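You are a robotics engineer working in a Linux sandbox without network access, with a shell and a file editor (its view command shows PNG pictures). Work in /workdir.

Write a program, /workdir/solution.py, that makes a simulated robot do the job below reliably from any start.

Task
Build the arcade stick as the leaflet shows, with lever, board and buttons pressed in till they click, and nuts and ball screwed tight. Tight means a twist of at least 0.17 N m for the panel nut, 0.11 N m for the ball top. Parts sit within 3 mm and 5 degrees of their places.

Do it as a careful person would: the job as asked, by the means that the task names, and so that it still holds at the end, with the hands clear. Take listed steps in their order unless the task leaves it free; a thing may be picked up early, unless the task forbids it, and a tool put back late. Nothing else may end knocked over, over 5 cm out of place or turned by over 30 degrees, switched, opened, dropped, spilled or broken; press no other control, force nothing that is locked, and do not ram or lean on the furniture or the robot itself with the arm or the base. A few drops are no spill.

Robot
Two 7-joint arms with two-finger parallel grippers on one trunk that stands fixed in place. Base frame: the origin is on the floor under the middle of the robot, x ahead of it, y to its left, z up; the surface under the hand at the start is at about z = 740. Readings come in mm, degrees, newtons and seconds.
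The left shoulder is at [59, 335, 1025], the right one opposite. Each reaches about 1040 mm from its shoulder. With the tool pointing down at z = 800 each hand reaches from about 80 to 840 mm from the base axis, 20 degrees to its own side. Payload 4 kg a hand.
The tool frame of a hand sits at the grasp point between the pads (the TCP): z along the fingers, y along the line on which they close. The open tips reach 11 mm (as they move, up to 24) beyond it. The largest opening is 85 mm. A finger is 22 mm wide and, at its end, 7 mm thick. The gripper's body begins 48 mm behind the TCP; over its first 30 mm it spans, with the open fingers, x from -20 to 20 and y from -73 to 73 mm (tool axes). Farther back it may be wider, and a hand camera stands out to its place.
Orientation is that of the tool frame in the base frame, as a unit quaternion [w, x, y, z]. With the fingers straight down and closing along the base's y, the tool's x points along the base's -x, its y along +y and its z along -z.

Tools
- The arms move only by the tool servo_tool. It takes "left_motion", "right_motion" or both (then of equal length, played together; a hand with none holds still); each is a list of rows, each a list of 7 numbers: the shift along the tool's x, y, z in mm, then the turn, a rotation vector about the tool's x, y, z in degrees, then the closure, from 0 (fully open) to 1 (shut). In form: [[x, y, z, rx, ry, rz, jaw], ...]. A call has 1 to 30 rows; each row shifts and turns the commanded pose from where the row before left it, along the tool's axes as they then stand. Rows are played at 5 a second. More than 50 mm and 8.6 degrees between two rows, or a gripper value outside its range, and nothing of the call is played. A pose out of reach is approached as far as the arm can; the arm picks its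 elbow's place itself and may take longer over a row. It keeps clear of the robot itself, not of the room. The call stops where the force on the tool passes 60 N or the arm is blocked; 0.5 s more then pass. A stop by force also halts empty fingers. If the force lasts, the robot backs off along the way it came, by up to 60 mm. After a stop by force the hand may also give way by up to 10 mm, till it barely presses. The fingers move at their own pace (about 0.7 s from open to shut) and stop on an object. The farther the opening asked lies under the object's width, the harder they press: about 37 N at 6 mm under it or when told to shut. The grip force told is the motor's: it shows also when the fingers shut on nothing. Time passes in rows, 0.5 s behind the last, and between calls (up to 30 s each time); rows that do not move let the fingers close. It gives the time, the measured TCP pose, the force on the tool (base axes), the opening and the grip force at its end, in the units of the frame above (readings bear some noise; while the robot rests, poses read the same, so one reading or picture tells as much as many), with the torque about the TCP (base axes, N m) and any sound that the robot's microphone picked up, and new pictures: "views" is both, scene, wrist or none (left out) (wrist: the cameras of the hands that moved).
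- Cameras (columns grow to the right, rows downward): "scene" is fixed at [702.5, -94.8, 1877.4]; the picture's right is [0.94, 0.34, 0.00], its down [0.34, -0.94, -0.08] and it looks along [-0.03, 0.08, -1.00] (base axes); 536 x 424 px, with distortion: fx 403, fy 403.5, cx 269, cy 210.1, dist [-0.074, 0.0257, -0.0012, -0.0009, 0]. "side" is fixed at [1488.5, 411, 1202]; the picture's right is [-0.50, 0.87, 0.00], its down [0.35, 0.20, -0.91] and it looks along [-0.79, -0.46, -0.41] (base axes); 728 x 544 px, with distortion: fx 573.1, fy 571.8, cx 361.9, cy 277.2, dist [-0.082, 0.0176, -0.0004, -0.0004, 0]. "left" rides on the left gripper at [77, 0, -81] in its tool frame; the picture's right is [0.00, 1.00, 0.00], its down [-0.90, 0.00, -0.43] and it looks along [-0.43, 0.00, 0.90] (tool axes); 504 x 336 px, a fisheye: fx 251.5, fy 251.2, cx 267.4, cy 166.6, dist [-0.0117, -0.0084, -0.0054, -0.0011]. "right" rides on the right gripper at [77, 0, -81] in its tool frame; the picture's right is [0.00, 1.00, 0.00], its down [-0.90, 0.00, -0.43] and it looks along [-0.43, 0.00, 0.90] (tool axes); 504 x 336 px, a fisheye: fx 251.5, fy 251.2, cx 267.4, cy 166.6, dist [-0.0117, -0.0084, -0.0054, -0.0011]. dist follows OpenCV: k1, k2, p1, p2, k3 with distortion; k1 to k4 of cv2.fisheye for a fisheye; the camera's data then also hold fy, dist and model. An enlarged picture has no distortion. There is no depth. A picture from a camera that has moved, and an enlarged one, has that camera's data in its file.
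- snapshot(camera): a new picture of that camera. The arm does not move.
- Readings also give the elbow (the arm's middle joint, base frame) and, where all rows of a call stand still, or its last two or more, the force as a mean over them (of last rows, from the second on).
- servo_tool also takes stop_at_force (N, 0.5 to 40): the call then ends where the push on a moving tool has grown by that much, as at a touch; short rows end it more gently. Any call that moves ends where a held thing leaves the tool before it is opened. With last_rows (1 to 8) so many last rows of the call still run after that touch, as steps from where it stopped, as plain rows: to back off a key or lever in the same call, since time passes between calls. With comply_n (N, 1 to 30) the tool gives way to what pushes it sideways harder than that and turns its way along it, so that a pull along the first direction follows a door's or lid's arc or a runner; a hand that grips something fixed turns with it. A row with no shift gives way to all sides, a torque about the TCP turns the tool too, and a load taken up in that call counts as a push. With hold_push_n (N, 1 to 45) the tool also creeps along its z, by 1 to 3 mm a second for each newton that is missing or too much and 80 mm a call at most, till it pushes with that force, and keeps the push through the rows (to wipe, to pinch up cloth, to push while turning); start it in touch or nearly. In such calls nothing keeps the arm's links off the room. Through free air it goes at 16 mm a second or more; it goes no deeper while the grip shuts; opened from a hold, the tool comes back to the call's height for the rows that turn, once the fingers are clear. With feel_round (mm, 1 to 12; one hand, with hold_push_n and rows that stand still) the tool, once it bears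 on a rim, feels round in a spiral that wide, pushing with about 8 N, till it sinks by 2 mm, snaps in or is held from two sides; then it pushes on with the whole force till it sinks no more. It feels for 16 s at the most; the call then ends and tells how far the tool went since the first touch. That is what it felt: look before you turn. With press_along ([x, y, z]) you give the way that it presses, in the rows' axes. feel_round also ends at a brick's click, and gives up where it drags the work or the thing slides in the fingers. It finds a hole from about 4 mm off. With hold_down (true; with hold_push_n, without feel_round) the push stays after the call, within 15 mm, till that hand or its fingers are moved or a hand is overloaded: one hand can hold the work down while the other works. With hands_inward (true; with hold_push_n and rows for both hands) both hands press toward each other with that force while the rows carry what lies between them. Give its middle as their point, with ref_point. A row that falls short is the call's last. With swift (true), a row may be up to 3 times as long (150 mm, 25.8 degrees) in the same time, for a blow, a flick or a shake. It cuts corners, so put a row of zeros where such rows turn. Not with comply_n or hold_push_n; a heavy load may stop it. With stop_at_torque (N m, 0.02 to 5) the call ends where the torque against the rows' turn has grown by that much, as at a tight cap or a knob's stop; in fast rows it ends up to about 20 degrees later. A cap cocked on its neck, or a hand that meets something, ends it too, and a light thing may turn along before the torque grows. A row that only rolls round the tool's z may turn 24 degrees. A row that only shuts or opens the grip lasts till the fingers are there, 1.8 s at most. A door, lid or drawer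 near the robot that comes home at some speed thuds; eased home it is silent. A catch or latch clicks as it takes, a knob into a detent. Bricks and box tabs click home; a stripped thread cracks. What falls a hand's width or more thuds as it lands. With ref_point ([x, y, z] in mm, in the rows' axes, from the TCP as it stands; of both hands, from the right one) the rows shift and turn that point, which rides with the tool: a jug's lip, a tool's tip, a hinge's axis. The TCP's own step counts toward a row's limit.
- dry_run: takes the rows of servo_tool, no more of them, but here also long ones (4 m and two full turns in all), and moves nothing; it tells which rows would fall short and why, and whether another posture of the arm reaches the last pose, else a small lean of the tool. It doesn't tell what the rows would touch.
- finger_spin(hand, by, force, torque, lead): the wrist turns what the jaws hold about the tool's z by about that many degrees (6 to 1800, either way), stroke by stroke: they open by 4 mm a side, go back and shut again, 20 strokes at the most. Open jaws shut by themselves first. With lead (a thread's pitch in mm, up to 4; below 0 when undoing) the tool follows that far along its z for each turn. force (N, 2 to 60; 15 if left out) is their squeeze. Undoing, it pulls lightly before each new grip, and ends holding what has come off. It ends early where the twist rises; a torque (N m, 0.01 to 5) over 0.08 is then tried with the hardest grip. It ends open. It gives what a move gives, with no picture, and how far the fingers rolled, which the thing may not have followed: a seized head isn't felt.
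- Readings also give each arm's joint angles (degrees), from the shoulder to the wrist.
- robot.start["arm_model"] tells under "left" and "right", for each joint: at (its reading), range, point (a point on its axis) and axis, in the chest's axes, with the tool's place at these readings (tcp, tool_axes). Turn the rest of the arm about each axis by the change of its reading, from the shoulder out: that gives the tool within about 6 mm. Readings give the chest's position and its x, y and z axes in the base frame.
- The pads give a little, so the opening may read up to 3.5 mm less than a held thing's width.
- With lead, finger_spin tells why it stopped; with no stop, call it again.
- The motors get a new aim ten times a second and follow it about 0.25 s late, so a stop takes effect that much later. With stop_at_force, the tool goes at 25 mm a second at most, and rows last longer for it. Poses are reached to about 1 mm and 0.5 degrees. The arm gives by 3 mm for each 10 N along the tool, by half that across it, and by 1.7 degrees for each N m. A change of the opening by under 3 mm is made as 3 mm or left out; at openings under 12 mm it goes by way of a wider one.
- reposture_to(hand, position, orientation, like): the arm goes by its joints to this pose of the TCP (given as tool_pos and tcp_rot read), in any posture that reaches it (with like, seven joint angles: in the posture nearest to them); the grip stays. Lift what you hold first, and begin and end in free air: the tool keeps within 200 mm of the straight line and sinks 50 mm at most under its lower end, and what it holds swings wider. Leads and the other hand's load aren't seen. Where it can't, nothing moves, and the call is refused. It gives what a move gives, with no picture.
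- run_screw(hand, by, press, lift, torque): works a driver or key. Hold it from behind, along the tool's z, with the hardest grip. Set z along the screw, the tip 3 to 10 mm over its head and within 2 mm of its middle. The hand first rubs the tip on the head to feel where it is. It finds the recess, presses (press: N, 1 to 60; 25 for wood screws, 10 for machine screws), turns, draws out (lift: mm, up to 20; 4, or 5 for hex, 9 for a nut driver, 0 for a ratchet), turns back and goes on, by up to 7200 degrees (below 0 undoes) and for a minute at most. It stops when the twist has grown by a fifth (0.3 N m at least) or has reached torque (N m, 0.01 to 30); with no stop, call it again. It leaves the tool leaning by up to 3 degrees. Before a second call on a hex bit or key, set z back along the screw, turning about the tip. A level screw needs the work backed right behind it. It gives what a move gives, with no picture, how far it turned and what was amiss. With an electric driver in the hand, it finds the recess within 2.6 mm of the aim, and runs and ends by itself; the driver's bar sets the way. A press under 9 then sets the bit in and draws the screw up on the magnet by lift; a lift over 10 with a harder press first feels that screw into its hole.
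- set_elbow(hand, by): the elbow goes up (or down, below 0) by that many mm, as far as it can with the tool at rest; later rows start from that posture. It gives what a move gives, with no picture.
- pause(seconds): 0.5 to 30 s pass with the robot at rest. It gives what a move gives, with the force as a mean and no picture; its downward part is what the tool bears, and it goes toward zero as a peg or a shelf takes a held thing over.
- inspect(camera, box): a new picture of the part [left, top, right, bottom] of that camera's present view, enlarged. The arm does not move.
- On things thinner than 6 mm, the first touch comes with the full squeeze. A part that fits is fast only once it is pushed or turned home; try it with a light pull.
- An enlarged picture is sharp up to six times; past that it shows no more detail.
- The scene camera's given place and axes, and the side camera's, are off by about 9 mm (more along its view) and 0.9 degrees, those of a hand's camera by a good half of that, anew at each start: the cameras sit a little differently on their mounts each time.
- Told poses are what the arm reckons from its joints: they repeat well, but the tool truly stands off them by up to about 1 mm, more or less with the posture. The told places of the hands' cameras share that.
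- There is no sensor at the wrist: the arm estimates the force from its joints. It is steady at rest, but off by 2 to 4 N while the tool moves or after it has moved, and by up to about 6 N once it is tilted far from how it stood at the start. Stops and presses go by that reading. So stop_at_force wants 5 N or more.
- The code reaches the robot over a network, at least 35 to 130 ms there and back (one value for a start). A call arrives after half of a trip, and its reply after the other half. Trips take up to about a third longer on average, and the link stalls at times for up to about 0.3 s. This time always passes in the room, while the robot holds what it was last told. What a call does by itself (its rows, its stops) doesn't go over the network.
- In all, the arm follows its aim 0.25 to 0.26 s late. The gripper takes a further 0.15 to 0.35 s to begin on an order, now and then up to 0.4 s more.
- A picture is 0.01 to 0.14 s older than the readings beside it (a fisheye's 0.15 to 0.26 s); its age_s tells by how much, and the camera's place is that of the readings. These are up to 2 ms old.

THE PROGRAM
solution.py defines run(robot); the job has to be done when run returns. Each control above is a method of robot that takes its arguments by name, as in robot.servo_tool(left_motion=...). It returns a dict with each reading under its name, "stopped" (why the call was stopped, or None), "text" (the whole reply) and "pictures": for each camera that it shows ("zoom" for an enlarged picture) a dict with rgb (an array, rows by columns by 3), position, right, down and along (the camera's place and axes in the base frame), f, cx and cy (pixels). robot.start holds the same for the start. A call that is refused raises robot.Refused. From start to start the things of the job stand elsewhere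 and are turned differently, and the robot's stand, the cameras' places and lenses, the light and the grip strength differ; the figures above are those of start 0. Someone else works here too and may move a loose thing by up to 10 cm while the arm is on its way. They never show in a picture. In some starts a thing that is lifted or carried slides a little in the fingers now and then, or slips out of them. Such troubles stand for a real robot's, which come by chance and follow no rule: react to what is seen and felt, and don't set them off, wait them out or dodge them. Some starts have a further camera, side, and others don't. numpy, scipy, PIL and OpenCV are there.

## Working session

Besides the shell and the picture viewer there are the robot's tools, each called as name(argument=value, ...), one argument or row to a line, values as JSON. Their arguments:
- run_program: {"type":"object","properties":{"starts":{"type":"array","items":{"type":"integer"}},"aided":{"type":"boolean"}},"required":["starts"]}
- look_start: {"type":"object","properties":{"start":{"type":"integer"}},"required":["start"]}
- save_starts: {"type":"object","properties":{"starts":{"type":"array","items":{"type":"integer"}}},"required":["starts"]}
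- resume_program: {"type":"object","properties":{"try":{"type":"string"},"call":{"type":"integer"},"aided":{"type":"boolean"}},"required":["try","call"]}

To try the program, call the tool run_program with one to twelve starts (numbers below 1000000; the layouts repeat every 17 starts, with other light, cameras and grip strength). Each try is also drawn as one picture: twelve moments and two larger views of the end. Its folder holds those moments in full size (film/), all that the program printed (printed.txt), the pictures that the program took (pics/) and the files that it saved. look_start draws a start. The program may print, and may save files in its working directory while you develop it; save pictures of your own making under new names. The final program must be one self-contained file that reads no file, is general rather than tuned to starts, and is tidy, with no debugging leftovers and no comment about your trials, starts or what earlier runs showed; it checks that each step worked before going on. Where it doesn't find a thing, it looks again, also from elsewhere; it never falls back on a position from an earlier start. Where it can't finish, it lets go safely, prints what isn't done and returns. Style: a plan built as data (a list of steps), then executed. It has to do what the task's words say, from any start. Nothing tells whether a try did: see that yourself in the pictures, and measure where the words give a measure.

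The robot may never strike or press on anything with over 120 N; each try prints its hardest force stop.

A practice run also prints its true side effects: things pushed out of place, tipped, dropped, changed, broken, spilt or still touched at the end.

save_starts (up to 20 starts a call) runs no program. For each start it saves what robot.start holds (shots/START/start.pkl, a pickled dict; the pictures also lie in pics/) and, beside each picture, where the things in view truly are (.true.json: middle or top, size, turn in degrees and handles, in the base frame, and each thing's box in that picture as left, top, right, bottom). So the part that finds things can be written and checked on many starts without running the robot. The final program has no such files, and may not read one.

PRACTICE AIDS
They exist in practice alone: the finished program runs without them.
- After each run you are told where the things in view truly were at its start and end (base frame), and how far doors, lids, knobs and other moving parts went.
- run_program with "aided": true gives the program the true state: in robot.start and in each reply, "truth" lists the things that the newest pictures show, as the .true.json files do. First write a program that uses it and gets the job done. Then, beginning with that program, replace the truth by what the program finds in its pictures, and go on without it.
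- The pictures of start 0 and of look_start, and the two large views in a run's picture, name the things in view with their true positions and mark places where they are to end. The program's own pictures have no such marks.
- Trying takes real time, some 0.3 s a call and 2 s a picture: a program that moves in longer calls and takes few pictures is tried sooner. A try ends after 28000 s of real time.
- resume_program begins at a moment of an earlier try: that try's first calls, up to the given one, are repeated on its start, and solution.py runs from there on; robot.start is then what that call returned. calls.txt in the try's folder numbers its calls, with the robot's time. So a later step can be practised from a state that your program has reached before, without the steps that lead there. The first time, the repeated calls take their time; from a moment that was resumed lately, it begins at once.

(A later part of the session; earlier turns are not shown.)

```bash
cd /workdir && cat src/f_hand.py
```

```text
# ---------------------------------------------------------------- the hands

SPAN = (262.0, 726.0)
STAND = 125.0
PUSH = 50.0


class Trouble(Exception):
    """A step didn't go as it should; it may after a fresh look."""


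class Defeat(Exception):
    """Something went wrong that the hands can't mend."""


def tip(opening):
    """How far the fingertips reach beyond the TCP."""
    return math.sqrt(57 ** 2 - (opening / 2 - 5.5) ** 2) - 32.8


def hand_spheres(opening):
    """The gripper and its camera as spheres (x, y, z, r) in the tool frame."""
    h, t = opening / 2, tip(opening)
    half = [(x, h + 1, t - 1, 1) for x in (-10, 10)] + [(x, h + 6, t - 1, 1) for x in (-10, 10)]
    half += [(x, h + 3.5, t - z, 3.5) for x in (-7.5, 0, 7.5) for z in (3.5, 11, 19, 27, 34)]
    half += [(x, h + 9, t - z, 4) for x in (-4, 4) for z in (10, 19, 28)]
    half += [(x, h + y, t - 48, 11) for x in (-7, 7) for y in (7, 17)]
    half += [(x, 44 + opening / 5.3, -70, 13) for x in (-6, 6)]
    half += [(0, 22, -68, 20), (-41, 10, -84, 16), (52, 25, -131, 23)]
    rest = [(0, 0, -68, 20), (80, 0, -87, 25), (50, 0, -100, 22), (0, 0, -100, 41), (0, 0, -130, 43)]
    rest += [(0, 0, z, 48) for z in (-165, -205, -245, -280)]
    return np.array(half + [(x, -y, z, r) for x, y, z, r in half] + rest, float)


def gripper(opening):
    """What the fingers hide from the hand's camera."""
    h, t = opening / 2, tip(opening)
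    side = [((-11, h, t - 38), (11, h + 7.5, t)), ((-8, h, t - 38), (8, h + 13, t - 8)), ((-19.5, h - 2, t - 62), (19.5, h + 30, t - 38))]
    other = [((a[0], -b[1], a[2]), (b[0], -a[1], b[2])) for a, b in side]
    return Solid(boxes=side + other + [((-20, -60, -100), (20, 60, -48))])


def placed(poses, spheres):
    return np.einsum("...ij,nj->...ni", poses[..., :3, :3], spheres[:, :3]) + poses[..., None, :3, 3]


class Way:
    """Tool poses that follow each other, the first in free air; note says what they are for."""

    def __init__(self, poses, cost=0.0, note=None, hand=None, posture=None):
        self.poses, self.cost, self.note, self.hand, self.posture = poses, cost, note, hand, posture


def cheapest(ways):
    return min((way for way in ways if way), key=lambda way: way.cost, default=None)


class Hand:
    def __init__(self, robot, name, readings):
        self.robot, self.name, self.readings = robot, name, readings
        chest = frame(np.array(readings["chest axes"], float).T, readings["chest position"])
        self.arm = Kinematics(readings["arm_model"][name], chest)
        x, y, _ = self.arm.shoulder
        self.trunk = [(Solid([(-20, 0, 35, TABLE, 1900), (x, -y, 80, TABLE, 1500)]), np.eye(4))]
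        self.opening = min(85.0, self.width)
        self.load = self.hold = self.grip = self.source = None
        self.lens = readings["pictures"][name]
        self.mount = inverse(self.pose) @ Shot(self.lens).told
        self.fix = np.eye(4)
        self.aim, self.parked, self.sounds = self.pose, False, []

    # readings

    def read(self, key):
        return self.readings[f"{self.name}_{key}"]

    @property
    def pose(self):
        w, x, y, z = self.read("tcp_rot")
        return frame(Rotation.from_quat([x, y, z, w]).as_matrix(), self.read("tool_pos"))

    @property
    def joints(self):
        return np.array(self.read("joint angles"), float)

    @property
    def force(self):
        return np.array(self.read("ft_force"), float)

    @property
    def width(self):
        return float(self.read("width"))

    @property
    def clicked(self):
        """Whether the last catch that was heard went home and not loose."""
        return re.findall("snap|click|pop", " ".join(self.sounds))[-1:] in (["snap"], ["click"])

    @property
    def popped(self):
        return "pop" in " ".join(self.sounds) and not self.clicked

    # what it can do

    def spheres(self):
        """The hand's spheres with points all over its load."""
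        own = hand_spheres(min(85.0, self.width))
        if self.load is None:
            return own
        cloud = self.load.solid.cloud
        axes = [np.linspace(a, b, 2 + int((b - a) / 25)) for a, b in zip(cloud.min(0), cloud.max(0))]
        points = np.vstack([cloud[::1 + len(cloud) // 50], list(itertools.product(*axes))])
        points = points[self.load.solid.distance(points) < 1]
        return np.vstack([own, np.c_[apply(self.hold, points), np.zeros(len(points))]])

    def arm_room(self, points, bodies):
        s = np.linspace(0.1, 1, 10)[:, None]
        links = np.concatenate([points[:, None, a] + s * (points[:, None, b] - points[:, None, a]) for a, b in ((1, 3), (3, 5))], 1)
        radii = np.r_[[54] * 9, 64, [50] * 9, 58]
        return np.minimum(clearance(bodies + self.trunk, links, radii), (links[..., 2] - radii).min(1) - TABLE)

    def feasible(self, ways, bodies, opening, roll=0):
        """Yields the ways that the arm can follow clear of the bodies, about the cheapest first."""
        ways = [w for w in ways if all(SPAN[0] < s < SPAN[1] for s in self.arm.span(np.array(w.poses)))]
        if not ways:
            return
        spheres, goals = hand_spheres(opening), np.array([w.poses for w in ways])
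        spheres = np.vstack([spheres @ flat(0, 0, 0, a) for a in np.linspace(-roll, roll, 1 + 2 * math.ceil(roll / 30))])
        centres, radii = placed(goals, spheres), spheres[:, 3]
        free = ((centres[..., 2] - radii).min((1, 2)) > TABLE + 0.5) & ((centres[..., 0] - radii).min((1, 2)) > STAND)
        room = np.full(len(ways), -1.0)
        room[free] = clearance(bodies, centres[free], radii).min(1)
        stretch = np.maximum(self.arm.span(goals).max(1) - 670, 0)
        cost = np.array([w.cost for w in ways]) + 12 / (1 + np.maximum(room, 0)) + stretch / 20
        order = [i for i in np.argsort(cost, kind="stable") if room[i] > 0]
        for first in range(0, len(order), 16):
            batch = np.array(order[first:first + 16])
            index, Q = self.arm.postures(goals[batch, -1])
            index, extra = batch[index], np.zeros(len(Q))
            for k in reversed(range(goals.shape[1])):
                if not len(Q):
                    break
                Q, good = self.arm.solve(goals[index, k], Q)
                points, slack = self.arm.chain(Q)[1], self.arm.slack(Q)
                room = self.arm_room(points, bodies)
                extra = np.maximum(extra, 20 / (3 + np.maximum(room, 0)) + 20 / np.maximum(slack, 1))
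                good &= (room > 0) & (slack > 5) & (np.abs(Q[:, 6]) < max(45, 170 - roll))
                index, Q, extra = index[good], Q[good], extra[good]
            total = cost[index] + extra + np.abs(Q[:, 2]) / 60 + np.abs(Q - self.joints).max(1) / 90
            ranked = np.argsort(total)
            for i in ranked[np.sort(np.unique(index[ranked], return_index=True)[1])]:
                yield Way(ways[index[i]].poses, total[i], ways[index[i]].note, self, Q[i])

    def route(self, goal, bodies):
        """Postures that lead to the goal clear of the bodies: lifting the arm at the shoulder, or else by a detour."""
        spheres = self.spheres()

        def room(Q):
            T, points, _ = self.arm.chain(Q)
            centres, radii = placed(T, spheres), spheres[:, 3]
            return np.min([clearance(bodies + self.trunk, centres, radii), (centres[..., 2] - radii).min(1) - TABLE,
                           self.arm_room(points, bodies) + 10], 0)

        def clear(a, b, need):
            return self.arm.slack(b) > 3 and room(np.linspace(a, b, 2 + int(np.abs(b - a).max() / 2.5))).min() >= need

        ends, lifts = room([self.joints, goal]).min() - 1.5, (0, 5, 10, 18, 30, 45, 60)
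        pairs = sorted(itertools.product(lifts, lifts), key=lambda pair: sum(pair) + 4 * np.count_nonzero(pair))
        plain = [-np.outer(pair, np.eye(7)[1]) for pair in pairs]
        detours = np.random.default_rng(0).uniform(-1, 1, (300, 2, 7)) * (25, 25, 15, 25, 15, 25, 0) - 15 * np.eye(7)[1]
        detours = sorted(detours, key=np.linalg.norm)
        for need, (up, down) in itertools.product((min(15, ends), min(5, ends - 1)), plain + detours):
            stops = [self.joints, self.joints + up, goal + down, goal]
            if all(clear(stops[i], stops[i + 1], need) for i in (2, 0, 1)):
                return stops
        raise Trouble(f"the {self.name} arm finds no free way")

    # moving

    def call(self, control, **arguments):
        reply = getattr(self.robot, control)(**arguments)
        self.readings.update({key: value for key, value in reply.items() if key != "pictures"})
        self.sounds += [reply["heard"]] if reply.get("heard") else []
        if self.load and "left the tool" in (reply["stopped"] or ""):
            self.aim = self.pose
            self.play([], 4)
        if self.load and self.width < 2.5:
            thing, self.load, self.aim = self.load, None, self.pose
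            thing.pose, thing.last = None, self.pose[:3, 3]
            raise Trouble(f"the {thing.name} has slipped out of the fingers")
        return reply

    def swing(self, posture, pose=None, halvings=2):
        """Goes straight by the joints to a posture; in two halves, where the robot finds no way."""
        T = self.arm.chain(posture)[0][0] if pose is None else pose
        x, y, z, w = Rotation.from_matrix(T[:3, :3]).as_quat().tolist()
        try:
            reply = self.call("reposture_to", hand=self.name, position=T[:3, 3].tolist(), orientation=[w, x, y, z],
                              like=posture.tolist())
        except self.robot.Refused:
            if not halvings:
                raise
            self.swing((self.joints + posture) / 2, None, halvings - 1)
            return self.swing(posture, pose, halvings - 1)
        self.aim = self.pose if reply["stopped"] else T
        if reply["stopped"]:
            raise Trouble(f"the {self.name} arm stopped on its way: {reply['stopped']}")

    def travel(self, posture, pose, bodies):
        """Goes clear of the bodies to a posture, whose tool pose is given."""
        stops, self.parked = self.route(posture, bodies), False
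        vias = []
        for a, b in zip(stops, stops[1:]):
            pieces = math.ceil((np.abs(b - a) / ([55] * 6 + [150])).max())
            vias += [a + (b - a) * (i + 1) / pieces for i in range(pieces)]
        for q in vias[:-1]:
            self.swing(q)
        self.swing(posture, pose)

    def play(self, poses, still=0, **options):
        """Goes through the poses, a row each, and stays for some rows more."""
        jaw = float(np.clip(1 - self.opening / 85, 0, 1))
        steps = [inverse(a) @ b for a, b in zip([self.aim] + poses, poses)]
        rows = [[*S[:3, 3].tolist(), *rotvec(S).tolist(), jaw] for S in steps] + [[0.0] * 6 + [jaw]] * still
        for first in range(0, len(rows), 30):
            reply = self.call("servo_tool", **{self.name + "_motion": rows[first:first + 30]}, **options)
            if reply["stopped"]:
                break
        self.aim = self.pose if reply["stopped"] or "hold_push_n" in options else ([self.aim] + poses)[-1]
        return reply

    def move(self, goal, pace=20.0, still=0, **options):
        """A straight move of pace mm a row."""
        shift, turn = gap(self.aim, goal)
        return self.play(glide(self.aim, goal, max(1, math.ceil(max(shift, 3.5 * turn) / pace))), still, **options)

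    def press(self, seated, above):
        """Comes down on a part that stands so far above its seat, and pushes ever harder till it clicks.

        The arm gives sideways under load; the aim is corrected for that, so that the push stays straight.
        """
        self.move(shifted(seated, Z * (above + 6)), 10, 2)
        rest = self.force
        self.move(shifted(seated, -Z * 2), 3, 1, stop_at_force=7)
        trace("touch", self.pose[:3, 3] - seated[:3, 3])
        for _ in range(14):
            felt, drift = self.force - rest, (self.pose - seated)[:3, 3]
            if self.clicked or felt[2] > PUSH - 2:
                break
            aside = np.clip(0.25 * felt - 0.5 * drift, -3, 3) * (1, 1, 0)
            if self.move(shifted(self.aim, aside - Z * np.clip(0.3 * (PUSH - felt[2]), 1.5, 5)), 2.5, 3)["stopped"]:
                break
        trace("pressed", self.force - rest, (self.pose - seated)[:3, 3], self.sounds)
        if not self.clicked:
            self.play([], 15, hold_push_n=45)
            trace("leaned", self.force - rest, (self.pose - seated)[:3, 3], self.sounds)
            self.play([], 10, hold_push_n=1)
        self.move(shifted(seated, Z * 10), 5)

    def twist(self, by):
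        """Rolls the tool about its own axis, clockwise as seen from above."""
        rows = max(1, math.ceil(abs(by) / 23))
        return self.play([self.aim @ flat(0, 0, 0, by * (i + 1) / rows) for i in range(rows)])

    def wind_back(self, to):
        """Twists till the last joint stands so many degrees short of the middle of its range."""
        self.twist(-to - self.joints[6] * self.arm.roll_sense)

    def tap_for_hole(self, sunk, rise):
        """Dips the load, from so far up, at one spot after another till it goes down to the sunk pose's height."""
        spots = [r * heading(a) for r in np.arange(0, 3, 0.25) for a in range(0, 360, 10)]
        lag = np.zeros(3)
        for _ in range(40):
            low = shifted(sunk, spots[0] - lag)
            self.play([shifted(low, Z * rise * k) for k in (1, 1, 0.7, 0.35, 0)], 2)
            off = (self.pose - sunk)[:3, 3]
            trace("tap", spots[0], off, self.force)
            if off[2] < 1.3:
                return True
            lag = 0.5 * (lag + (self.pose - low)[:3, 3] * (1, 1, 0))
            spots = [spot for spot in spots if np.linalg.norm((spot - off)[:2]) > 0.55] or spots
            self.play([shifted(low, Z * rise)])
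        return False

    def stroke(self, by, opening, height):
        """Takes a knob on an upright thread with the fingers so far open, and turns it.

        The aim follows where the knob holds the hand, so that the two don't push each other sideways.
        """
        self.open_to(self.grip.width + 5)
        self.wind_back(by / 2)
        self.move(tool_pose((*self.aim[:2, 3], height), bearing(self.aim[:3, 0])), 2, 1)
        self.open_to(opening)
        for _ in range(4):
            self.twist(by / 4)
            across = self.aim[:3, 1]
            trace("stroke", (self.pose - self.aim)[:3, 3] @ across, self.force @ across, self.read("grip_force"), self.aim[:3, 3], self.sounds)
            self.move(shifted(self.aim, 0.5 * across * ((self.pose - self.aim)[:3, 3] @ across)))

    def spin(self, by, torque, **options):
        """Screws on what is between the fingers. Gives the turns made, and the twist that it took in the end, if any."""
        reply = self.call("finger_spin", hand=self.name, by=by, lead=PITCH, torque=torque, **options)
        self.aim, self.opening, why = self.pose, self.width, reply["stopped"] or ""
        slipped = re.search(r"at about ([0-9.]+) N m", why)
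        trace("spun", reply["fingers rolled"], why, self.sounds)
        return reply["fingers rolled"] / 360, float(slipped[1]) if slipped else torque if "torque asked" in why else 0.0

    def roll(self, by, bodies):
        """Turns the last joint alone."""
        self.travel(self.joints + by * np.eye(7)[6], self.aim @ flat(0, 0, 0, by * self.arm.roll_sense), bodies)

    def open_to(self, opening):
        self.opening = float(np.clip(opening, 0, 85))
        return self.play([], 1)

    def release(self, opening):
        """Leaves the load where it is."""
        self.load.pose, self.load = self.pose @ self.hold, None
        self.open_to(opening)

    def look(self, P=None, half=60.0):
        """A picture from the hand's camera: the whole view, or what lies within half mm of P, enlarged."""
        self.play([], 1)
        if P is None:
            shot = Shot(self.call("snapshot", camera=self.name)["pictures"][self.name], self.fix)
        else:
            whole = Shot(self.lens)
            whole.pose = self.pose @ self.mount @ self.fix
            r = np.clip(half * whole.scale(P), 30, whole.size.min() / 2 - 1)
            uv = np.clip(whole.project(P), r, whole.size - r - 1)
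            picture = self.call("inspect", camera=self.name, box=np.r_[uv - r, uv + r].round().astype(int).tolist())
            shot = Shot(picture["pictures"]["zoom"], self.fix)
            shot = Shot(reduced(picture["pictures"]["zoom"], min(1.0, 3.0 / shot.scale(P))), self.fix)
        shot.blockers = [(gripper(self.width), self.pose)] + (self.load.bodies(self.pose @ self.hold) if self.load else [])
        return shot
```

```bash
cd /workdir && cat src/h_bench.py src/e_parts.py
```

```text
# ---------------------------------------------------------------- what lies where

HOVER = 70.0
WRIST_SPREAD, SCENE_SPREAD = np.array([3, 3, 5, 0.4, 0.4, 0.4]), np.array([6, 6, 10, 0.7, 0.7, 0.7])
UNSEEN = [(Solid(boxes=[((250, -650, TABLE), (1200, 300, 1010))]), np.eye(4))]


class Bench:
    """The two hands, the things on the table, and the cameras that tell where these are."""

    def __init__(self, robot):
        self.robot, readings = robot, dict(robot.start)
        self.hands = [Hand(robot, name, readings) for name in ("left", "right")]
        self.things = kit()
        self.leaflet, self.case, self.panel = self.things[:3]
        self.scene_fix, self.overview, self.table = np.eye(4), None, None
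        self.leaflet_home = None

    def bodies(self, *but):
        """What stands in the way."""
        if self.leaflet.pose is None:
            return UNSEEN
        but += tuple(hand.load for hand in self.hands)
        return [body for thing in self.things if thing.pose is not None and thing not in but for body in thing.bodies()]

    # getting about

    def best_way(self, hands, ways, opening, but=(), roll=0):
        return cheapest(next(hand.feasible(ways, self.bodies(*but), opening, roll), None) for hand in hands)

    def park(self, hand):
        """Puts a hand aside, out of the other's way and of the scene camera's sight."""
        if not hand.parked:
            side = 1 if hand.name == "left" else -1
            way = next(hand.feasible([Way([tool_pose((270, side * 630, 1110), side * 55)])], [], 85))
            hand.travel(way.posture, way.poses[0], self.bodies())
            hand.parked = True

    def go(self, way):
        """Takes a way's hand to where the way begins."""
        for other in self.hands:
            if other is not way.hand:
                self.park(other)
        way.hand.travel(way.posture, way.poses[0], self.bodies())

    # the scene camera

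    def photograph(self):
        for hand in self.hands:
            self.park(hand)
        whole = self.robot.snapshot(camera="scene")["pictures"]["scene"]
        size = np.array(whole["rgb"].shape[1::-1])
        tile = size // 3 + 6
        corners = [(size - tile) * ij // 2 for ij in np.ndindex(3, 3)]
        self.overview = [whole] + [self.robot.inspect(camera="scene", box=np.r_[c, c + tile].tolist())["pictures"]["zoom"]
                                   for c in corners]

    def table_view(self, floor=TABLE):
        """The last overview as seen straight down, with what is out of the arms' reach hidden."""
        whole, *tiles = [Shot(picture, self.scene_fix) for picture in self.overview]
        view = top_view(whole, tiles, (170, -700), (1250, 620), floor)
        P = view.on_plane(np.dstack(np.meshgrid(*map(np.arange, view.size))), floor)
        reach = np.min([np.hypot(*(P - hand.arm.shoulder)[..., :2].T).T for hand in self.hands], 0)
        view.hide(((reach > 1120) | (P[..., 0] < 190)).astype(np.uint8))
        return view

    def loose(self):
        return [thing for thing in self.things if thing.seat is None and thing not in [hand.load for hand in self.hands]]

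    def missing(self):
        return [thing for thing in self.loose() if thing.pose is None]

    def survey(self):
        """Finds the loose things in the last overview: on the table, or else in or on the case."""
        for thing in self.loose():
            thing.last = thing.last if thing.pose is None else thing.middle
        found = identify(self.table_view(), self.loose(), self.on_table)
        for thing in self.loose():
            thing.pose = found.get(thing, thing.pose if thing in (self.leaflet, self.case) else None)
        small = [thing for thing in self.missing() if thing.kind is not PANEL]
        if small and self.case.pose is not None:
            floor = TABLE + (FLOOR if self.panel.seat is None else DECK)
            view = self.table_view(floor)
            view.hide(1 - silhouette(view, CASE.solid, self.case.pose))
            for thing in self.things:
                if thing.seat is not None and thing.name in [t.name for t in small]:
                    view.hide(silhouette(view, thing.solid, self.case.pose @ thing.seat))
            for thing, T in identify(view, small, self.on_table, floor).items():
                thing.pose = T
        trace("survey", [t.name for t in self.missing()], report_moves(self))

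    def look_round(self):
        """Looks for missing things with the hands' cameras, from one place after another."""
        for x, y in itertools.product((320, 560, 800), (-330, 0, 330)):
            ways = [Way([tool_pose((x, y, TABLE + height), yaw, lean)], height / 20 + lean / 12)
                    for height in (200, 340) for yaw in range(0, 360, 45) for lean in (0, 25)]
            way = self.missing() and self.best_way(self.hands, ways, 85)
            if way:
                self.go(way)
                way.hand.open_to(85)
                shot = way.hand.look()
                shot.hide(silhouette(shot, gripper(85), way.hand.pose))
                view = top_view(shot, [], (x - 300, y - 300), (x + 300, y + 300), TABLE)
                for thing in self.loose():
                    if thing.pose is not None and thing is not self.leaflet:
                        view.hide(silhouette(view, thing.solid, thing.pose, 3.0))
                for thing, T in identify(view, self.missing(), self.on_table).items():
                    thing.pose = T
                trace("look round", x, y, [t.name for t in self.missing()], shot=view, items=[(t.solid, t.pose) for t in self.loose() if t.pose is not None])

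    def take_stock(self):
        """Finds all loose things afresh; looks again, and from elsewhere, for those that don't show."""
        for _ in range(2):
            self.photograph()
            self.survey()
            if not self.missing():
                return
        self.look_round()
        if self.missing():
            raise Trouble(f"the {self.missing()[0].name} is nowhere to be seen")

    def measure_table(self, shot):
        """Finds the stretch of table to work on: what the parts span, and on to its near and left edges where they show."""
        feet = np.vstack([apply(T, solid.cloud) for solid, T in self.bodies(self.leaflet)])[:, :2]
        span = np.array([feet.min(0), feet.max(0)])
        self.table = span.copy()
        for axis, end, out in ((0, 0, -1), (1, 1, 1)):
            P = np.full((110, 100, 3), TABLE)
            P[..., axis] = span[end, axis] + out * np.arange(-6, 324, 3)[:, None]
            P[..., 1 - axis] = np.linspace(*span[:, 1 - axis], 100)
            tone = shot.colours(shot.project(P), shot.tone)
            step = np.linalg.norm(np.median(tone[4:] - tone[:-4], axis=1), axis=1)
            if step.max() > 4:
                self.table[end, axis] = P[max(2, np.argmax(step > 4)), 0, axis]

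    def inset(self, P):
        """How far points lie within that stretch."""
        return np.minimum(P[..., :2] - self.table[0], self.table[1] - P[..., :2]).min(-1)

    def on_table(self, P):
        return self.table is None or P[0] > self.table[0, 0] - 15 and self.inset(P) > -120

    # the cameras' true places

    def calibrate(self, hand):
        """Finds how the hand's camera sits, by looking at standing buttons from all round. Gives where these are."""
        marks = [t for t in self.things if t.kind is BUTTON and t.pose is not None and t.rest == "upright"]
        if len(marks) < 3:
            raise Trouble("too few buttons show")
        P = np.array([apply(t.pose, CAP) for t in marks])
        crowd = np.exp(-(np.linalg.norm(P[:, None] - P, axis=2) / 150) ** 2).sum(1)
        ways = [Way([tool_pose(p + Z * height, yaw) for height in (125, 34)], 6 * (t.colour == "yellow") - 2 * crowd[i], i)
                for i, (t, p) in enumerate(zip(marks, P)) for yaw in range(0, 360, 45)]
        way = self.best_way([hand], ways, 85, roll=125)
        if not way:
            raise Trouble(f"the {hand.name} camera gets no view of the buttons")
        self.go(way)
        hand.open_to(85)
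        shots = []
        for by in (-120, 120, 120):
            hand.roll(by, self.bodies())
            shots.append(hand.look())
        hand.fix, P, _ = adjust_camera(mark_sightings(shots, marks, P, 50), P, 25.0, WRIST_SPREAD)
        for height, rolls in ((125, (0, -120, -120)), (34, (0, 120, 120))):
            hand.move(frame(hand.aim[:3, :3], P[way.note] + Z * height))
            for by in rolls:
                if by:
                    hand.roll(by, self.bodies())
                shots.append(hand.look(P[way.note], 35))
        hand.move(backed(hand.aim, 90))
        for reach in (12, 4, 3):
            seen = mark_sightings(shots, marks, P, reach)
            hand.fix, P, misses = adjust_camera(seen, P, 25.0, WRIST_SPREAD)
        count = np.bincount([i for (_, i, *_), miss in zip(seen, misses) if miss < 4], minlength=len(marks))
        trace("calibrated", hand.name, count, way.note, np.median(misses), hand.fix[:3, 3], rotvec(hand.fix))
        if count[way.note] < 5:
            raise Trouble(f"the {hand.name} camera's views of a button don't agree")
        return [(thing, p) for thing, p, n in zip(marks, P, count) if n > 1]

    def get_bearings(self):
        """Finds all things and how the three cameras sit."""
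        for hand in self.hands:
            hand.move(shifted(hand.aim, Z * max(0, 1070 - hand.pose[2, 3])), 30)
        self.photograph()
        self.survey()
        marks = [mark for hand in self.hands for mark in self.calibrate(hand)]
        scene = Shot(self.overview[0])
        seen = [(scene, i, scene.project(apply(thing.pose, CAP)), None) for i, (thing, _) in enumerate(marks)]
        self.scene_fix = adjust_camera(seen, np.array([p for _, p in marks]), 0.1, SCENE_SPREAD)[0]
        self.survey()
        if self.missing():
            self.take_stock()
        self.measure_table(Shot(self.overview[0], self.scene_fix))

    # the hands' cameras

    def locate(self, hand, thing, reach=25.0, pivot=None):
        """Measures a thing that rests on the table from where the hand stands. It may have swung far round a pivot."""
        solid = thing.solid
        shot = hand.look(thing.middle, solid.radius + reach + 8) if solid.radius < 70 else hand.look()
        period = 360 if thing.rest == "lying" else thing.kind.period
        turns = np.arange(-2, 3) * 2 if solid.radius > 70 else wrap(np.arange(0, period, 7.5), period) if period else [0]
        poses = [turned(thing.pose, Z * a, thing.middle) for a in turns]
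        if pivot is not None:
            poses = [turned(thing.pose, Z * a, pivot) for a in range(-30, 31, 2)]
        score, T = fit_resting(shot, solid, poses, reach, len(poses) > 1, 5)
        if score < CLEAR or thing.kind is BUTTON and colour_share(shot, thing, T) < 0.3:
            trace("lost", thing.name, score, shot=shot, items=[(solid, T)])
            thing.vain.append(thing.middle)
            raise Trouble(f"the {thing.name} is not where it was")
        if solid.radius > 70:
            T = refine([shot], solid, T, [3, 3, 3, 0, 0, 1])
        trace("locate", thing.name, score, T[:3, 3] - thing.pose[:3, 3], gap(T, thing.pose)[1], shot=shot, items=[(solid, T)])
        thing.pose = shifted(T, Z * (thing.pose[2, 3] - T[2, 3]))
        return T

    def locate_seat(self, hand, point):
        """Measures the case, most exactly round this point of it."""
        case = self.case
        T = self.locate(hand, case, 12)
        P = apply(T, point)
        shot = hand.look(P, 50)
        T = refine([shot], case.solid, T, [1, 1, 0, 0, 0, 0.05], pivot=P)
        trace("seat", agreement(shot, case.solid, T), apply(T, point) - P, T[:2, 3], bearing(T[:3, 0]), shot=shot, items=[(case.solid, T)])
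        case.pose = shifted(T, Z * (TABLE - T[2, 3]))

    def check_load(self, hand):
        """Measures how the held thing sits between the fingers. Tells whether it was seen well."""
        solid, T = hand.load.solid, hand.pose @ hand.hold
        large = solid.radius > 70
        shot = hand.look() if large else hand.look(apply(T, solid.middle), solid.radius + 14)
        shot.blockers = shot.blockers[:1]
        axes, grip = hand.pose[:3, :3], apply(T, hand.grip.point)
        poses = [turned(T, axes[:, 1] * a, grip) for a in ([0] if solid.sphere else np.array([0, -1, 1, -2, 2]) * (3 if large else 8))]
        found = search(shot, solid, poses, 8, (X, Y) if large else (axes[:, 1], axes[:, 2]))
        freedom = [3, 2, 3, 3, 4, 3] if large else [1, 0.5, 4, 0, 0, 0] if solid.sphere else [1, 0.5, 4, 1, 5, 1]
        fits = [refine([shot], solid, start, freedom, axes, grip) for start in [T] + [T for _, T in found[:2]]]
        scores = [agreement(shot, solid, T) for T in fits]
        best = int(np.argmax(np.add(scores, [0.05, 0, 0][:len(scores)])))
        seen, ray = fits[best], grip - shot.eye
        sunk = (apply(seen, hand.grip.point) - grip) @ axes[:, 2]
        if abs(sunk) < 2.5:
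            seen = shifted(seen, -sunk * (axes[:, 2] if large else ray / (ray @ axes[:, 2])))
        hold = inverse(hand.pose) @ seen
        trace("load", hand.load.name, np.array(scores), sunk, apply(hold, hand.grip.point) - apply(hand.hold, hand.grip.point), rotvec(hold @ inverse(hand.hold)), shot=shot, items=[(solid, fits[best])])
        if scores[best] > CLEAR:
            hand.hold = hold
        return scores[best] > CLEAR


# ---------------------------------------------------------------- the kit, in mm; origins lie under the middle

TABLE = 740.0
FLOOR, RIM, DECK = 8.0, 50.0, 54.0
LEVER_AT, BOARD_AT = (-82, -24), (-70, 42)
STUDS = [(-115, 58), (115, 58)]
BUTTON_HOLES = {"red": [(-20, -57), (-20, -17)], "yellow": [(19, -44), (19, -4)],
                "green": [(58, -44), (58, -4)], "blue": [(97, -51), (97, -11)]}
BIG_HOLES = [hole for column in BUTTON_HOLES.values() for hole in column]
SMALL_HOLES = [(19, 56), (58, 56)]
EASEL_LEAN = 29.7
PITCH = 1.0


class Grip(collections.namedtuple("Grip", "point closing width bite play", defaults=[14.0])):
    """The fingers close along closing (None: any way across the thing's axis), their tips bite past the point."""

    @property
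    def opening(self):
        return self.width + self.play


class Kind:
    """A kind of thing.

    rests: how it can lie, as its frame over a point of the table. period: the turn after which it is the same.
    grips: the first one is for fitting it. pinches: rough grips, only for setting it elsewhere.
    """

    def __init__(self, solid, grips=(), pinches=(), period=0, lying=None, inverted=None, height=0.0, usual="upright"):
        self.solid, self.grips, self.pinches, self.period, self.usual = solid, list(grips), list(pinches), period, usual
        self.rests = {"upright": frame(p=Z * height)}
        for name, tilt in (("lying", lying), ("inverted", inverted)):
            if tilt:
                R = rot(Y * tilt)
                low = (solid.cloud @ R.T)[:, 2].min()
                self.rests[name] = frame(R, -(R @ solid.middle) * (1, 1, 0) - low * Z)


def box(x, y, z0, z1, at=(0, 0)):
    return (at[0] - x, at[1] - y, z0), (at[0] + x, at[1] + y, z1)


def slants(point, u, v, bite):
    """Grips at a slant on the rectangle that u and v span round the point."""
    ways = [math.cos(a) * unit(u) + math.sin(a) * unit(v) for a in np.radians(range(15, 180, 15))]
    return [Grip(point, way, abs(way @ u) + abs(way @ v), bite) for way in ways]


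def button(r, flange, plunger, usual):
    solid = Solid([(0, 0, r, 2.7, 27), (0, 0, flange, 27, 29.7), (0, 0, plunger, 30.7, 34), (0, 0, r - 2, 0, 2.6)])
    return Kind(solid, [Grip((0, 0, 28.3), None, 2 * flange, 5)], slants((0, 0, 17), 2 * flange * Y, 33 * Z, 8), lying=85, inverted=180, usual=usual)


BRACKETS = [box(*size, 15, 15, np.add(LEVER_AT, np.multiply(at, (i, j))))
            for i in (-1, 1) for j in (-1, 1) for size, at in (((6, 1.5), (20, 27.9)), ((1.5, 6), (27.9, 20)))]
CASE = Kind(Solid(
    [(x, y, r, FLOOR, top) for x, y in STUDS for r, top in ((6, RIM), (3, 66))]
    + [(BOARD_AT[0] + x, BOARD_AT[1], r, FLOOR, top) for x in (-24, 24) for r, top in ((5, 13.5), (2, 19))],
    [box(130, 1.5, 0, RIM, (0, y)) for y in (-83.5, 83.5)] + [box(1.5, 85, 0, RIM, (x, 0)) for x in (-128.5, 128.5)]
    + [box(130, 85, 0, FLOOR)], patches=BRACKETS + [box(126.3, 81.6, FLOOR, FLOOR)]), period=360)
CASE_MARKS = Solid(CASE.solid.cylinders, patches=BRACKETS)
PANEL = Kind(Solid(
    boxes=[box(130, 85, 0, 4)],
    rings=[(x, y, r, 4) for holes, r in ((BIG_HOLES, 15), (SMALL_HOLES, 12), ([LEVER_AT], 8), (STUDS, 3.3))
           for x, y in holes]),
    [Grip((*np.mean(pair, 0), 4), Y, 10, 10, 21) for pair in BUTTON_HOLES.values()], period=360, height=12.0)
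LEVER = Kind(
    Solid([(0, 0, 10, 32.5, 35), (0, 0, 3.9, 35, 79.5), (0, 0, 3, 79.5, 88)], [box(26, 26, 0, 30), box(26, 26, 30, 32.5)],
          patches=[box(13.2, 0, 8.7, 22.5, (0, s)) for s in (-26, 26)] + [box(0, 13.2, 8.7, 22.5, (s, 0)) for s in (-26, 26)]),
    [Grip((0, 0, 29), Y, 52, 6.5), Grip((0, 0, 18), Y, 52, 8)],
    slants((-4, 0, 16), 52 * Y, 32.5 * Z, 9) + [Grip((-17, 0, 16), Z, 32.5, 3), Grip((0, 0, 52), Y, 7.8, 7)],
    period=90, lying=90, usual="lying")
BOARD = Kind(
    Solid(boxes=[box(30, 17, 0, 1.6)] + [box(17, 4.5, 1.6, 13, (0, y)) for y in (-12.5, 12.5)],
          rings=[(x, 0, 2.4, 1.6) for x in (-24, 24)], patches=[box(5, 5, 3, 3)]),
    [Grip((0, 0, 8), Y, 34, 4.5)], slants((0, 0, 8), 34 * Y, 34 * X, 4.5), period=180)
BUTTON, SMALL = button(14.85, 17, 12.7, "upright"), button(11.85, 14, 9.7, "lying")
NUT = Kind(Solid([(0, 0, 12.8, 0, 10)], rings=[(0, 0, 3.3, 10)]), [Grip((0, 0, 6), None, 25.6, 2.5)])
SLEEVE = Kind(Solid([(0, 0, 7, 0, 40.6)], rings=[(0, 0, 4.3, 40.6)]), [Grip((0, 0, 28), None, 14, 5)], lying=90)
COVER = Kind(Solid([(0, 0, 19, 0, 1.6), (0, 0, 9.6, 1.6, 11.4)], rings=[(0, 0, 7.2, 11.4)]), [Grip((0, 0, 7), None, 19.2, 3.5)])
BALL = Kind(Solid(sphere=17.5), [Grip((0, 0, 0), None, 35, 8)], height=17.3)
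LEAFLET = Kind(Solid(boxes=[((-210, -3, 0), (210, 0, 305))]), period=360)
LEAFLET.rests["upright"] = frame(rot(X * EASEL_LEAN), Z)
EASEL_FOOT = Solid(boxes=[((-210, -180, 0), (210, -10, 12)), ((-180, -165, 0), (180, -95, 160))])


class Thing:
    def __init__(self, name, kind, colour=None, pose=None):
        self.name, self.kind, self.colour, self.pose = name, kind, colour, pose
        self.solid, self.seat = kind.solid, None
        self.last, self.visited, self.vain = None, [], []

    @property
    def middle(self):
        return apply(self.pose, self.kind.solid.middle)

    @property
    def rest(self):
        up = self.pose[2, 2]
        return "upright" if up > 0.7 else "inverted" if up < -0.7 else "lying"

    def likelihood(self, pose):
        """How much a sighting counts, given where the thing was last and where it was looked for in vain."""
        P = apply(pose, self.kind.solid.middle)
        far = self.last is not None and np.linalg.norm((P - self.last)[:2]) > 150
        return 0.75 ** far * 0.7 ** sum(np.linalg.norm(P - Q) < 15 for Q in self.vain)

    def bodies(self, pose=None):
        """The solids that it stands in the way with."""
        pose = self.pose if pose is None else pose
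        foot = [(EASEL_FOOT, pose @ inverse(LEAFLET.rests["upright"]))] if self.kind is LEAFLET else []
        return [(self.solid, pose)] + foot


def kit():
    things = [Thing("leaflet", LEAFLET, "grey"), Thing("case", CASE, "grey"), Thing("panel", PANEL, "grey"),
              Thing("lever", LEVER, "white"), Thing("board", BOARD, "green"), Thing("sleeve", SLEEVE, "red"),
              Thing("dust cover", COVER, "black"), Thing("ball", BALL, "red")]
    for _ in range(2):
        things += [Thing("nut", NUT, "brass"), Thing("small button", SMALL, "white")]
        things += [Thing(colour + " button", BUTTON, colour) for colour in BUTTON_HOLES]
    return things


def clearance(bodies, centres, radii):
    """For each row of spheres, the least room between them and the bodies, counted up to 40 mm."""
    P, r = centres.reshape(-1, 3), np.broadcast_to(radii, centres.shape[:-1]).ravel()
    room = np.full(len(P), 40.0)
    for solid, T in bodies:
        corners = apply(T, solid.cloud)
        low, high = corners.min(0) - 40, corners.max(0) + 40
        near = np.flatnonzero(P[:, 2] - r < high[2])
        for axis in (0, 1):
            near = near[(P[near, axis] + r[near] > low[axis]) & (P[near, axis] - r[near] < high[axis])]
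        if len(near):
            room[near] = np.minimum(room[near], solid.distance(apply(inverse(T), P[near])) - r[near])
    return room.reshape(centres.shape[:-1]).min(-1)
```

```bash
cd /workdir && cat src/i_carry.py
```

```text
# ---------------------------------------------------------------- taking things and putting them down

LEANS = (0, 12, 24, 33, 42, 50, 57, 63, 68, -15, -28)


def hole_holds(panel, grip):
    """Ways to dip a corner of each fingertip into two holes of the panel and pinch the web between them."""
    ways, depth = [], grip.bite
    for side, lean in itertools.product((90, -90), (32, 37, 42, 47, 52)):
        yaw, slope = bearing(panel.pose[:3, :3] @ grip.closing) + side, math.tan(math.radians(lean))
        ahead = min(depth / slope, 22 * math.hypot(1, slope) - depth * slope)
        corner = apply(panel.pose, grip.point) - heading(yaw) * (ahead - depth * slope) / 2 - depth * Z
        T = tool_pose(corner, yaw, lean) @ frame(p=(11, 0, -tip(26)))
        ways.append(Way([shifted(T, Z * up) for up in (100, 25, 0)], abs(grip.point[0]) / 12 + max(0, lean - 42), grip))
    return ways


def holds(thing, grip, leans):
    """Ways to take hold of a thing, as it lies, with a grip; that is their note."""
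    if thing.kind is PANEL:
        return hole_holds(thing, grip)
    if grip.closing is not None:
        across = thing.pose[:3, :3] @ grip.closing
        step = 90 if thing.kind.period == 90 and thing.rest == "upright" else 180
        yaws = bearing(across) + 90 + np.arange(0, 360, step) if abs(across[2]) < 0.2 else []
    else:
        yaws = bearing(thing.pose[:3, 2]) + np.array([0, 180]) if thing.rest == "lying" else range(0, 360, 15)
    ways, spheres = [], hand_spheres(grip.opening)
    for yaw, lean in itertools.product(yaws, leans):
        T = backed(tool_pose(apply(thing.pose, grip.point), yaw, lean), tip(grip.width) - grip.bite)
        short = max(0, TABLE + 3.4 - apply(T, [(x, 0, tip(grip.width)) for x in (-11, 11)])[:, 2].min())
        T = shifted(T, short * (Z + 0.7 * T[:3, 2] * (1, 1, 0)))
        ways.append(Way([shifted(backed(T, HOVER - 20), Z * 20), backed(T, 30), T], abs(lean) / 12, grip))
    if not ways:
        return ways
    room = clearance(thing.bodies(), placed(np.array([way.poses for way in ways]), spheres), spheres[:, 3]).min(1)
    return [way for way, free in zip(ways, room > 1) if free]


def turnovers(thing, grip, rest):
    """Ways to take the thing with a grip so that it can be set down resting so."""
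    ways = []
    for way in holds(thing, grip, LEANS):
        after = thing.kind.rests[rest] @ inverse(thing.pose) @ way.poses[-1]
        lean = math.degrees(math.atan2(after[2, 0], -after[2, 2]))
        if abs(after[2, 1]) < 0.2 and -36 < lean < 70:
            ways.append(Way(way.poses, way.cost + abs(lean) / 12 + 4 * (grip.point not in [g.point for g in thing.kind.grips]), grip))
    return ways


def landings(hold, targets, rise=HOVER):
    """Ways to bring a thing that is held so down onto each (pose, cost); each note is that pose."""
    back = inverse(hold)
    return [Way([shifted(T @ back, Z * up) for up in (rise, rise / 3, 0)], cost, T) for T, cost in targets]


class Carrier(Bench):
    """Takes things, and moves them to where they can be taken better."""

    def take(self, way, thing):
        """Looks at the thing, takes it the given way and lifts it. Doesn't where it lies other than was planned."""
        hand, grip, planned = way.hand, way.note, thing.pose
        self.go(way)
        hand.open_to(85)
        self.locate(hand, thing)
        change = thing.pose @ inverse(planned)
        hover, near, goal = [change @ T for T in way.poses]
        if gap(goal, way.poses[-1])[0] > 10 or gap(thing.pose, planned)[1] > 10:
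            return False
        hand.open_to(grip.opening)
        hand.move(near)
        if hand.move(goal, 5, 1, stop_at_force=12)["stopped"]:
            hand.move(hover)
            raise Trouble(f"the fingers met something at the {thing.name}")
        hand.open_to(0)
        trace("took", thing.name, hand.width, grip.width)
        if not 0.45 * grip.width < hand.width < grip.width + 3:
            hand.open_to(grip.opening)
            hand.move(hover)
            raise Trouble(f"the fingers missed the {thing.name}")
        hold = inverse(hand.pose) @ thing.pose
        hand.source = way.posture
        hand.load, hand.grip, hand.hold = thing, grip, shifted(hold, -Y * apply(hold, grip.point)[1])
        hand.move(shifted(hand.aim, Z * max(HOVER, hover[2, 3] - goal[2, 3])), 12)
        return True

    def put(self, way):
        """Sets the load down the given way and leaves it."""
        hand, thing = way.hand, way.hand.load
        self.go(way)
        self.check_load(hand)
        goal = way.note @ inverse(hand.hold)
        hand.move(shifted(goal, Z * 15))
        hand.move(shifted(goal, -Z * 8), 3, 1, stop_at_force=7)
        hand.release(hand.grip.opening)
        thing.pose = way.note
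        thing.visited.append(thing.middle)
        hand.move(backed(hand.aim, 35), 10)
        hand.move(shifted(hand.aim, Z * 45))

    def put_back(self, hand):
        """Sets the load down where it was taken from, or else anywhere on the table."""
        thing = hand.load
        self.check_load(hand)
        places = [(thing.pose, 0)]
        if thing.kind is not PANEL:
            places += [(T, cost + 20) for T, cost in self.targets(thing, thing.rest, [hand], ())]
        way = self.best_way([hand], landings(hand.hold, places), hand.grip.opening)
        self.put(way or Way(landings(hand.hold, places)[0].poses, 0, thing.pose, hand, hand.source))

    def clear_hands(self):
        """Lifts the hands off whatever they were at, and empties them."""
        for hand in self.hands:
            if not hand.parked:
                hand.opening = hand.opening if hand.load else max(hand.opening, hand.width)
                hand.move(shifted(hand.aim, Z * np.clip(TABLE + 190 - hand.pose[2, 3], 0, HOVER)), 10)
                if hand.load:
                    self.put_back(hand)

    def free_places(self, thing, model, hands, reserved, count=18):
        """Places with room for the thing, lying as its model does, handy for these hands: (shift and turn, cost) pairs."""
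        home = [] if self.leaflet_home is None else self.leaflet.bodies(self.leaflet_home)
        bodies = [*self.bodies(thing), *home, *reserved]

        def room(P):
            return np.minimum(clearance(bodies, (P + Z * 10)[..., None, :], 45.0) + 45, self.inset(P) + 10)

        foot = cv2.convexHull(np.float32(apply(model.pose, model.solid.cloud)[:, :2]))[:, 0]
        foot = np.c_[foot, np.zeros(len(foot))]
        grid = np.array([(x, y, TABLE) for x in range(250, 800, 15) for y in range(-450, 520, 15)], float)
        spare = room(grid) - np.ptp(foot, axis=0)[:2].min() / 2
        far = {hand: np.linalg.norm((grid - hand.arm.shoulder)[:, :2], axis=1) for hand in self.hands}
        handy = np.min([np.where((300 < far[hand]) & (far[hand] < 700), np.abs(far[hand] - 520) / 80, np.inf) for hand in hands], 0)
        awkward = handy + np.maximum(np.maximum(*far.values()) - 650, 0) / 60
        for spot in thing.visited:
            awkward += 6 * (np.linalg.norm((grid - spot)[:, :2], axis=1) < 50)
        cost, places = np.where(spare > 10, awkward + 120 / np.maximum(spare, 1), np.inf), []
        for _ in range(count):
            i = cost.argmin()
            if np.isfinite(cost[i]):
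                turns = np.array([flat(*grid[i], yaw) for yaw in range(0, 360, 30)])
                places += [(shifted(P, -Z * TABLE), awkward[i] + 120 / free)
                           for P, free in zip(turns, room(placed(turns, foot)).min(1)) if free > 10]
                cost[np.linalg.norm(grid - grid[i], axis=1) < 50] = np.inf
        return places

    def targets(self, thing, rest, hands, reserved):
        """Where to set the thing down resting so, as (pose, cost) pairs; lying, only where it can be stood up next."""
        model = Thing(thing.name, thing.kind, pose=resting(thing.kind, rest, (0, 0, TABLE), 360)[0])
        places = self.free_places(thing, model, hands, reserved)
        if rest == "upright":
            return [(P @ model.pose, cost) for P, cost in places]
        grip, costs = thing.kind.grips[0], {}
        onward = turnovers(model, grip, "upright")
        ways = [Way([P @ T for T in way.poses], cost + way.cost, i) for i, (P, cost) in enumerate(places) for way in onward]
        for hand in self.hands:
            for way in itertools.islice(hand.feasible(ways, self.bodies(thing), grip.opening), 150):
                costs[way.note] = min(costs.get(way.note, np.inf), way.cost + 2 * (hand not in hands))
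        return [(places[i][0] @ model.pose, cost) for i, cost in costs.items()]

    def plan_move(self, thing, rest, hands, reserved, but):
        """The best pair of ways to take the thing and set it down resting so, or None."""
        pairs, targets = [], None
        for grip in thing.kind.grips + (thing.kind.pinches if rest == thing.rest else []):
            ways = turnovers(thing, grip, rest)
            for hand in self.hands:
                for way in itertools.islice(hand.feasible(ways, self.bodies(thing, *but), grip.opening), 3):
                    targets = self.targets(thing, rest, hands, reserved) if targets is None else targets
                    hold = inverse(way.poses[-1]) @ thing.pose
                    down = self.best_way([hand], landings(hold, targets), grip.opening, [thing])
                    if down:
                        pairs.append((way.cost + down.cost, way, down))
                        break
        return min(pairs, key=lambda pair: pair[0])[1:] if pairs else None

    def plan_stage(self, thing, hands, reserved=(), but=()):
        """Ways to move the thing a step towards standing upright within easy reach of one of these hands, or None."""
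        rests = ["lying"] if thing.rest == "inverted" else dict.fromkeys(["upright", thing.rest])
        return next(filter(None, (self.plan_move(thing, rest, hands, reserved, but) for rest in rests)), None)

    def stage(self, thing, hands, reserved=()):
        """Moves the thing so; where no arm gets at it, moves something out of the way instead."""
        near = [other for other in self.loose() if other is not thing and other.pose is not None
                and other.solid.radius < 70 and np.linalg.norm(other.middle - thing.middle) < 170]
        near.sort(key=lambda other: np.linalg.norm(other.middle - thing.middle))
        plan = self.plan_stage(thing, hands, reserved)
        if plan:
            return self.shift(thing, *plan)
        if self.plan_stage(thing, hands, reserved, near):
            needed = list(near)
            for other in reversed(near):
                if self.plan_stage(thing, hands, reserved, [t for t in needed if t is not other]):
                    needed.remove(other)
            for other in needed:
                plan = self.plan_stage(other, self.hands, [*reserved, (Solid(sphere=150), frame(p=thing.middle))])
                if plan:
                    return self.shift(other, *plan)
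        self.shift_easel(thing, lambda: self.plan_stage(thing, hands, reserved, near))

    def shift(self, thing, way, down):
        trace("stage", thing.name, way.hand.name, way.note[2], way.poses[-1][:3, 2], down.poses[-1][:3, 2], down.note[:3, 3])
        if self.take(way, thing):
            self.put(self.best_way([way.hand], landings(way.hand.hold, [(down.note, 0)]), way.note.opening) or down)

    # things that are slid, not lifted

    def plan_slide(self, thing, goal, pinches, but=()):
        """The best way to pinch a thing at one of these tool poses in its own frame and slide it to the goal."""
        path = [between(thing.pose, goal, s) for s in np.linspace(0, 1, 5)]
        ways = []
        for P, cost in pinches:
            held = [T @ P for T in path]
            ways.append(Way([backed(held[0], HOVER), *held, backed(held[-1], HOVER)], cost, goal))
        return self.best_way(self.hands, ways, 40, [thing, *but])

    def slide(self, way, thing):
        hand, pinch = way.hand, inverse(thing.pose) @ way.poses[1]
        self.go(way)
        if thing is self.case:
            hand.open_to(85)
            self.locate(hand, thing)
        hand.open_to(40)
        hand.move(backed(thing.pose @ pinch, 45))
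        if hand.move(thing.pose @ pinch, 5, 1, stop_at_force=10)["stopped"]:
            hand.move(backed(hand.aim, HOVER))
            raise Trouble(f"the fingers met something at the {thing.name}")
        hand.open_to(0)
        trace("pinched", thing.name, hand.width, hand.force)
        if 1 < hand.width < 7:
            shift, turn = gap(thing.pose, way.note)
            path = [between(thing.pose, way.note, s) for s in np.linspace(0, 1, 2 + int(shift / 5 + turn / 2))]
            hand.play([shifted(T @ pinch, Z) for T in path], 1, stop_at_force=30)
            T = hand.pose @ inverse(pinch)
            thing.pose = flat(*T[:2, 3], TABLE, bearing(T[:3, 0])) @ thing.kind.rests["upright"]
        hand.open_to(40)
        hand.move(backed(hand.aim, HOVER), 10)
        if gap(thing.pose, way.note)[0] > 10:
            raise Trouble(f"the {thing.name} did not slide")
        if thing is self.case:
            hand.open_to(85)
            self.locate(hand, thing, 20, (thing.pose @ pinch)[:3, 3])

    def shift_easel(self, thing, helps):
        """Slides the leaflet's easel a little away, by as much as helps to get at the thing."""
        now = self.leaflet.pose
        home = now if self.leaflet_home is None else self.leaflet_home
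        for turn in (0, -15):
            self.leaflet.pose = goal = turned(shifted(home, -Y * 50), Z * turn, home[:3, 3] - Y * 130)
            worth = (gap(goal, now)[0] > 12 or gap(goal, now)[1] > 5) and helps()
            self.leaflet.pose = now
            way = worth and self.plan_slide(self.leaflet, goal, EASEL_PINCHES)
            if way:
                self.leaflet_home = home
                return self.slide(way, self.leaflet)
        raise Trouble(f"no arm can get at the {thing.name}")

    def restore_easel(self):
        if self.leaflet_home is not None:
            way = self.plan_slide(self.leaflet, self.leaflet_home, EASEL_PINCHES)
            if not way:
                raise Trouble("no arm gets at the leaflet")
            self.slide(way, self.leaflet)


def edge_pinch(point, across, down, lean, depth):
    """The tool pose that pinches an edge at a point, the tips depth past it, leaning in the wall's plane."""
    R = np.column_stack([np.cross(across, down), across, down]) @ rot(Y * lean)
    return backed(frame(R, point), tip(4) - depth)


EASEL_PINCHES = [(edge_pinch((x, -1.5, 305), side * Y, -Z, lean, 24), abs(x) / 12 + abs(lean) / 20)
                 for x in (-70, -40, -10) for side in (1, -1) for lean in (-35, -18, 0, 18, 35)]
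CASE_PINCHES = [(edge_pinch((x, y, RIM), side * across, -Z, lean, 21), math.hypot(x, y) / 30 + abs(lean) / 10)
                for x, y, across in [(x, y, Y) for x in (-50, 0, 50) for y in (-83.5, 83.5)] + [(-128.5, 0, X), (128.5, 0, X)]
                for side in (1, -1) for lean in (-20, 0, 20)]
```

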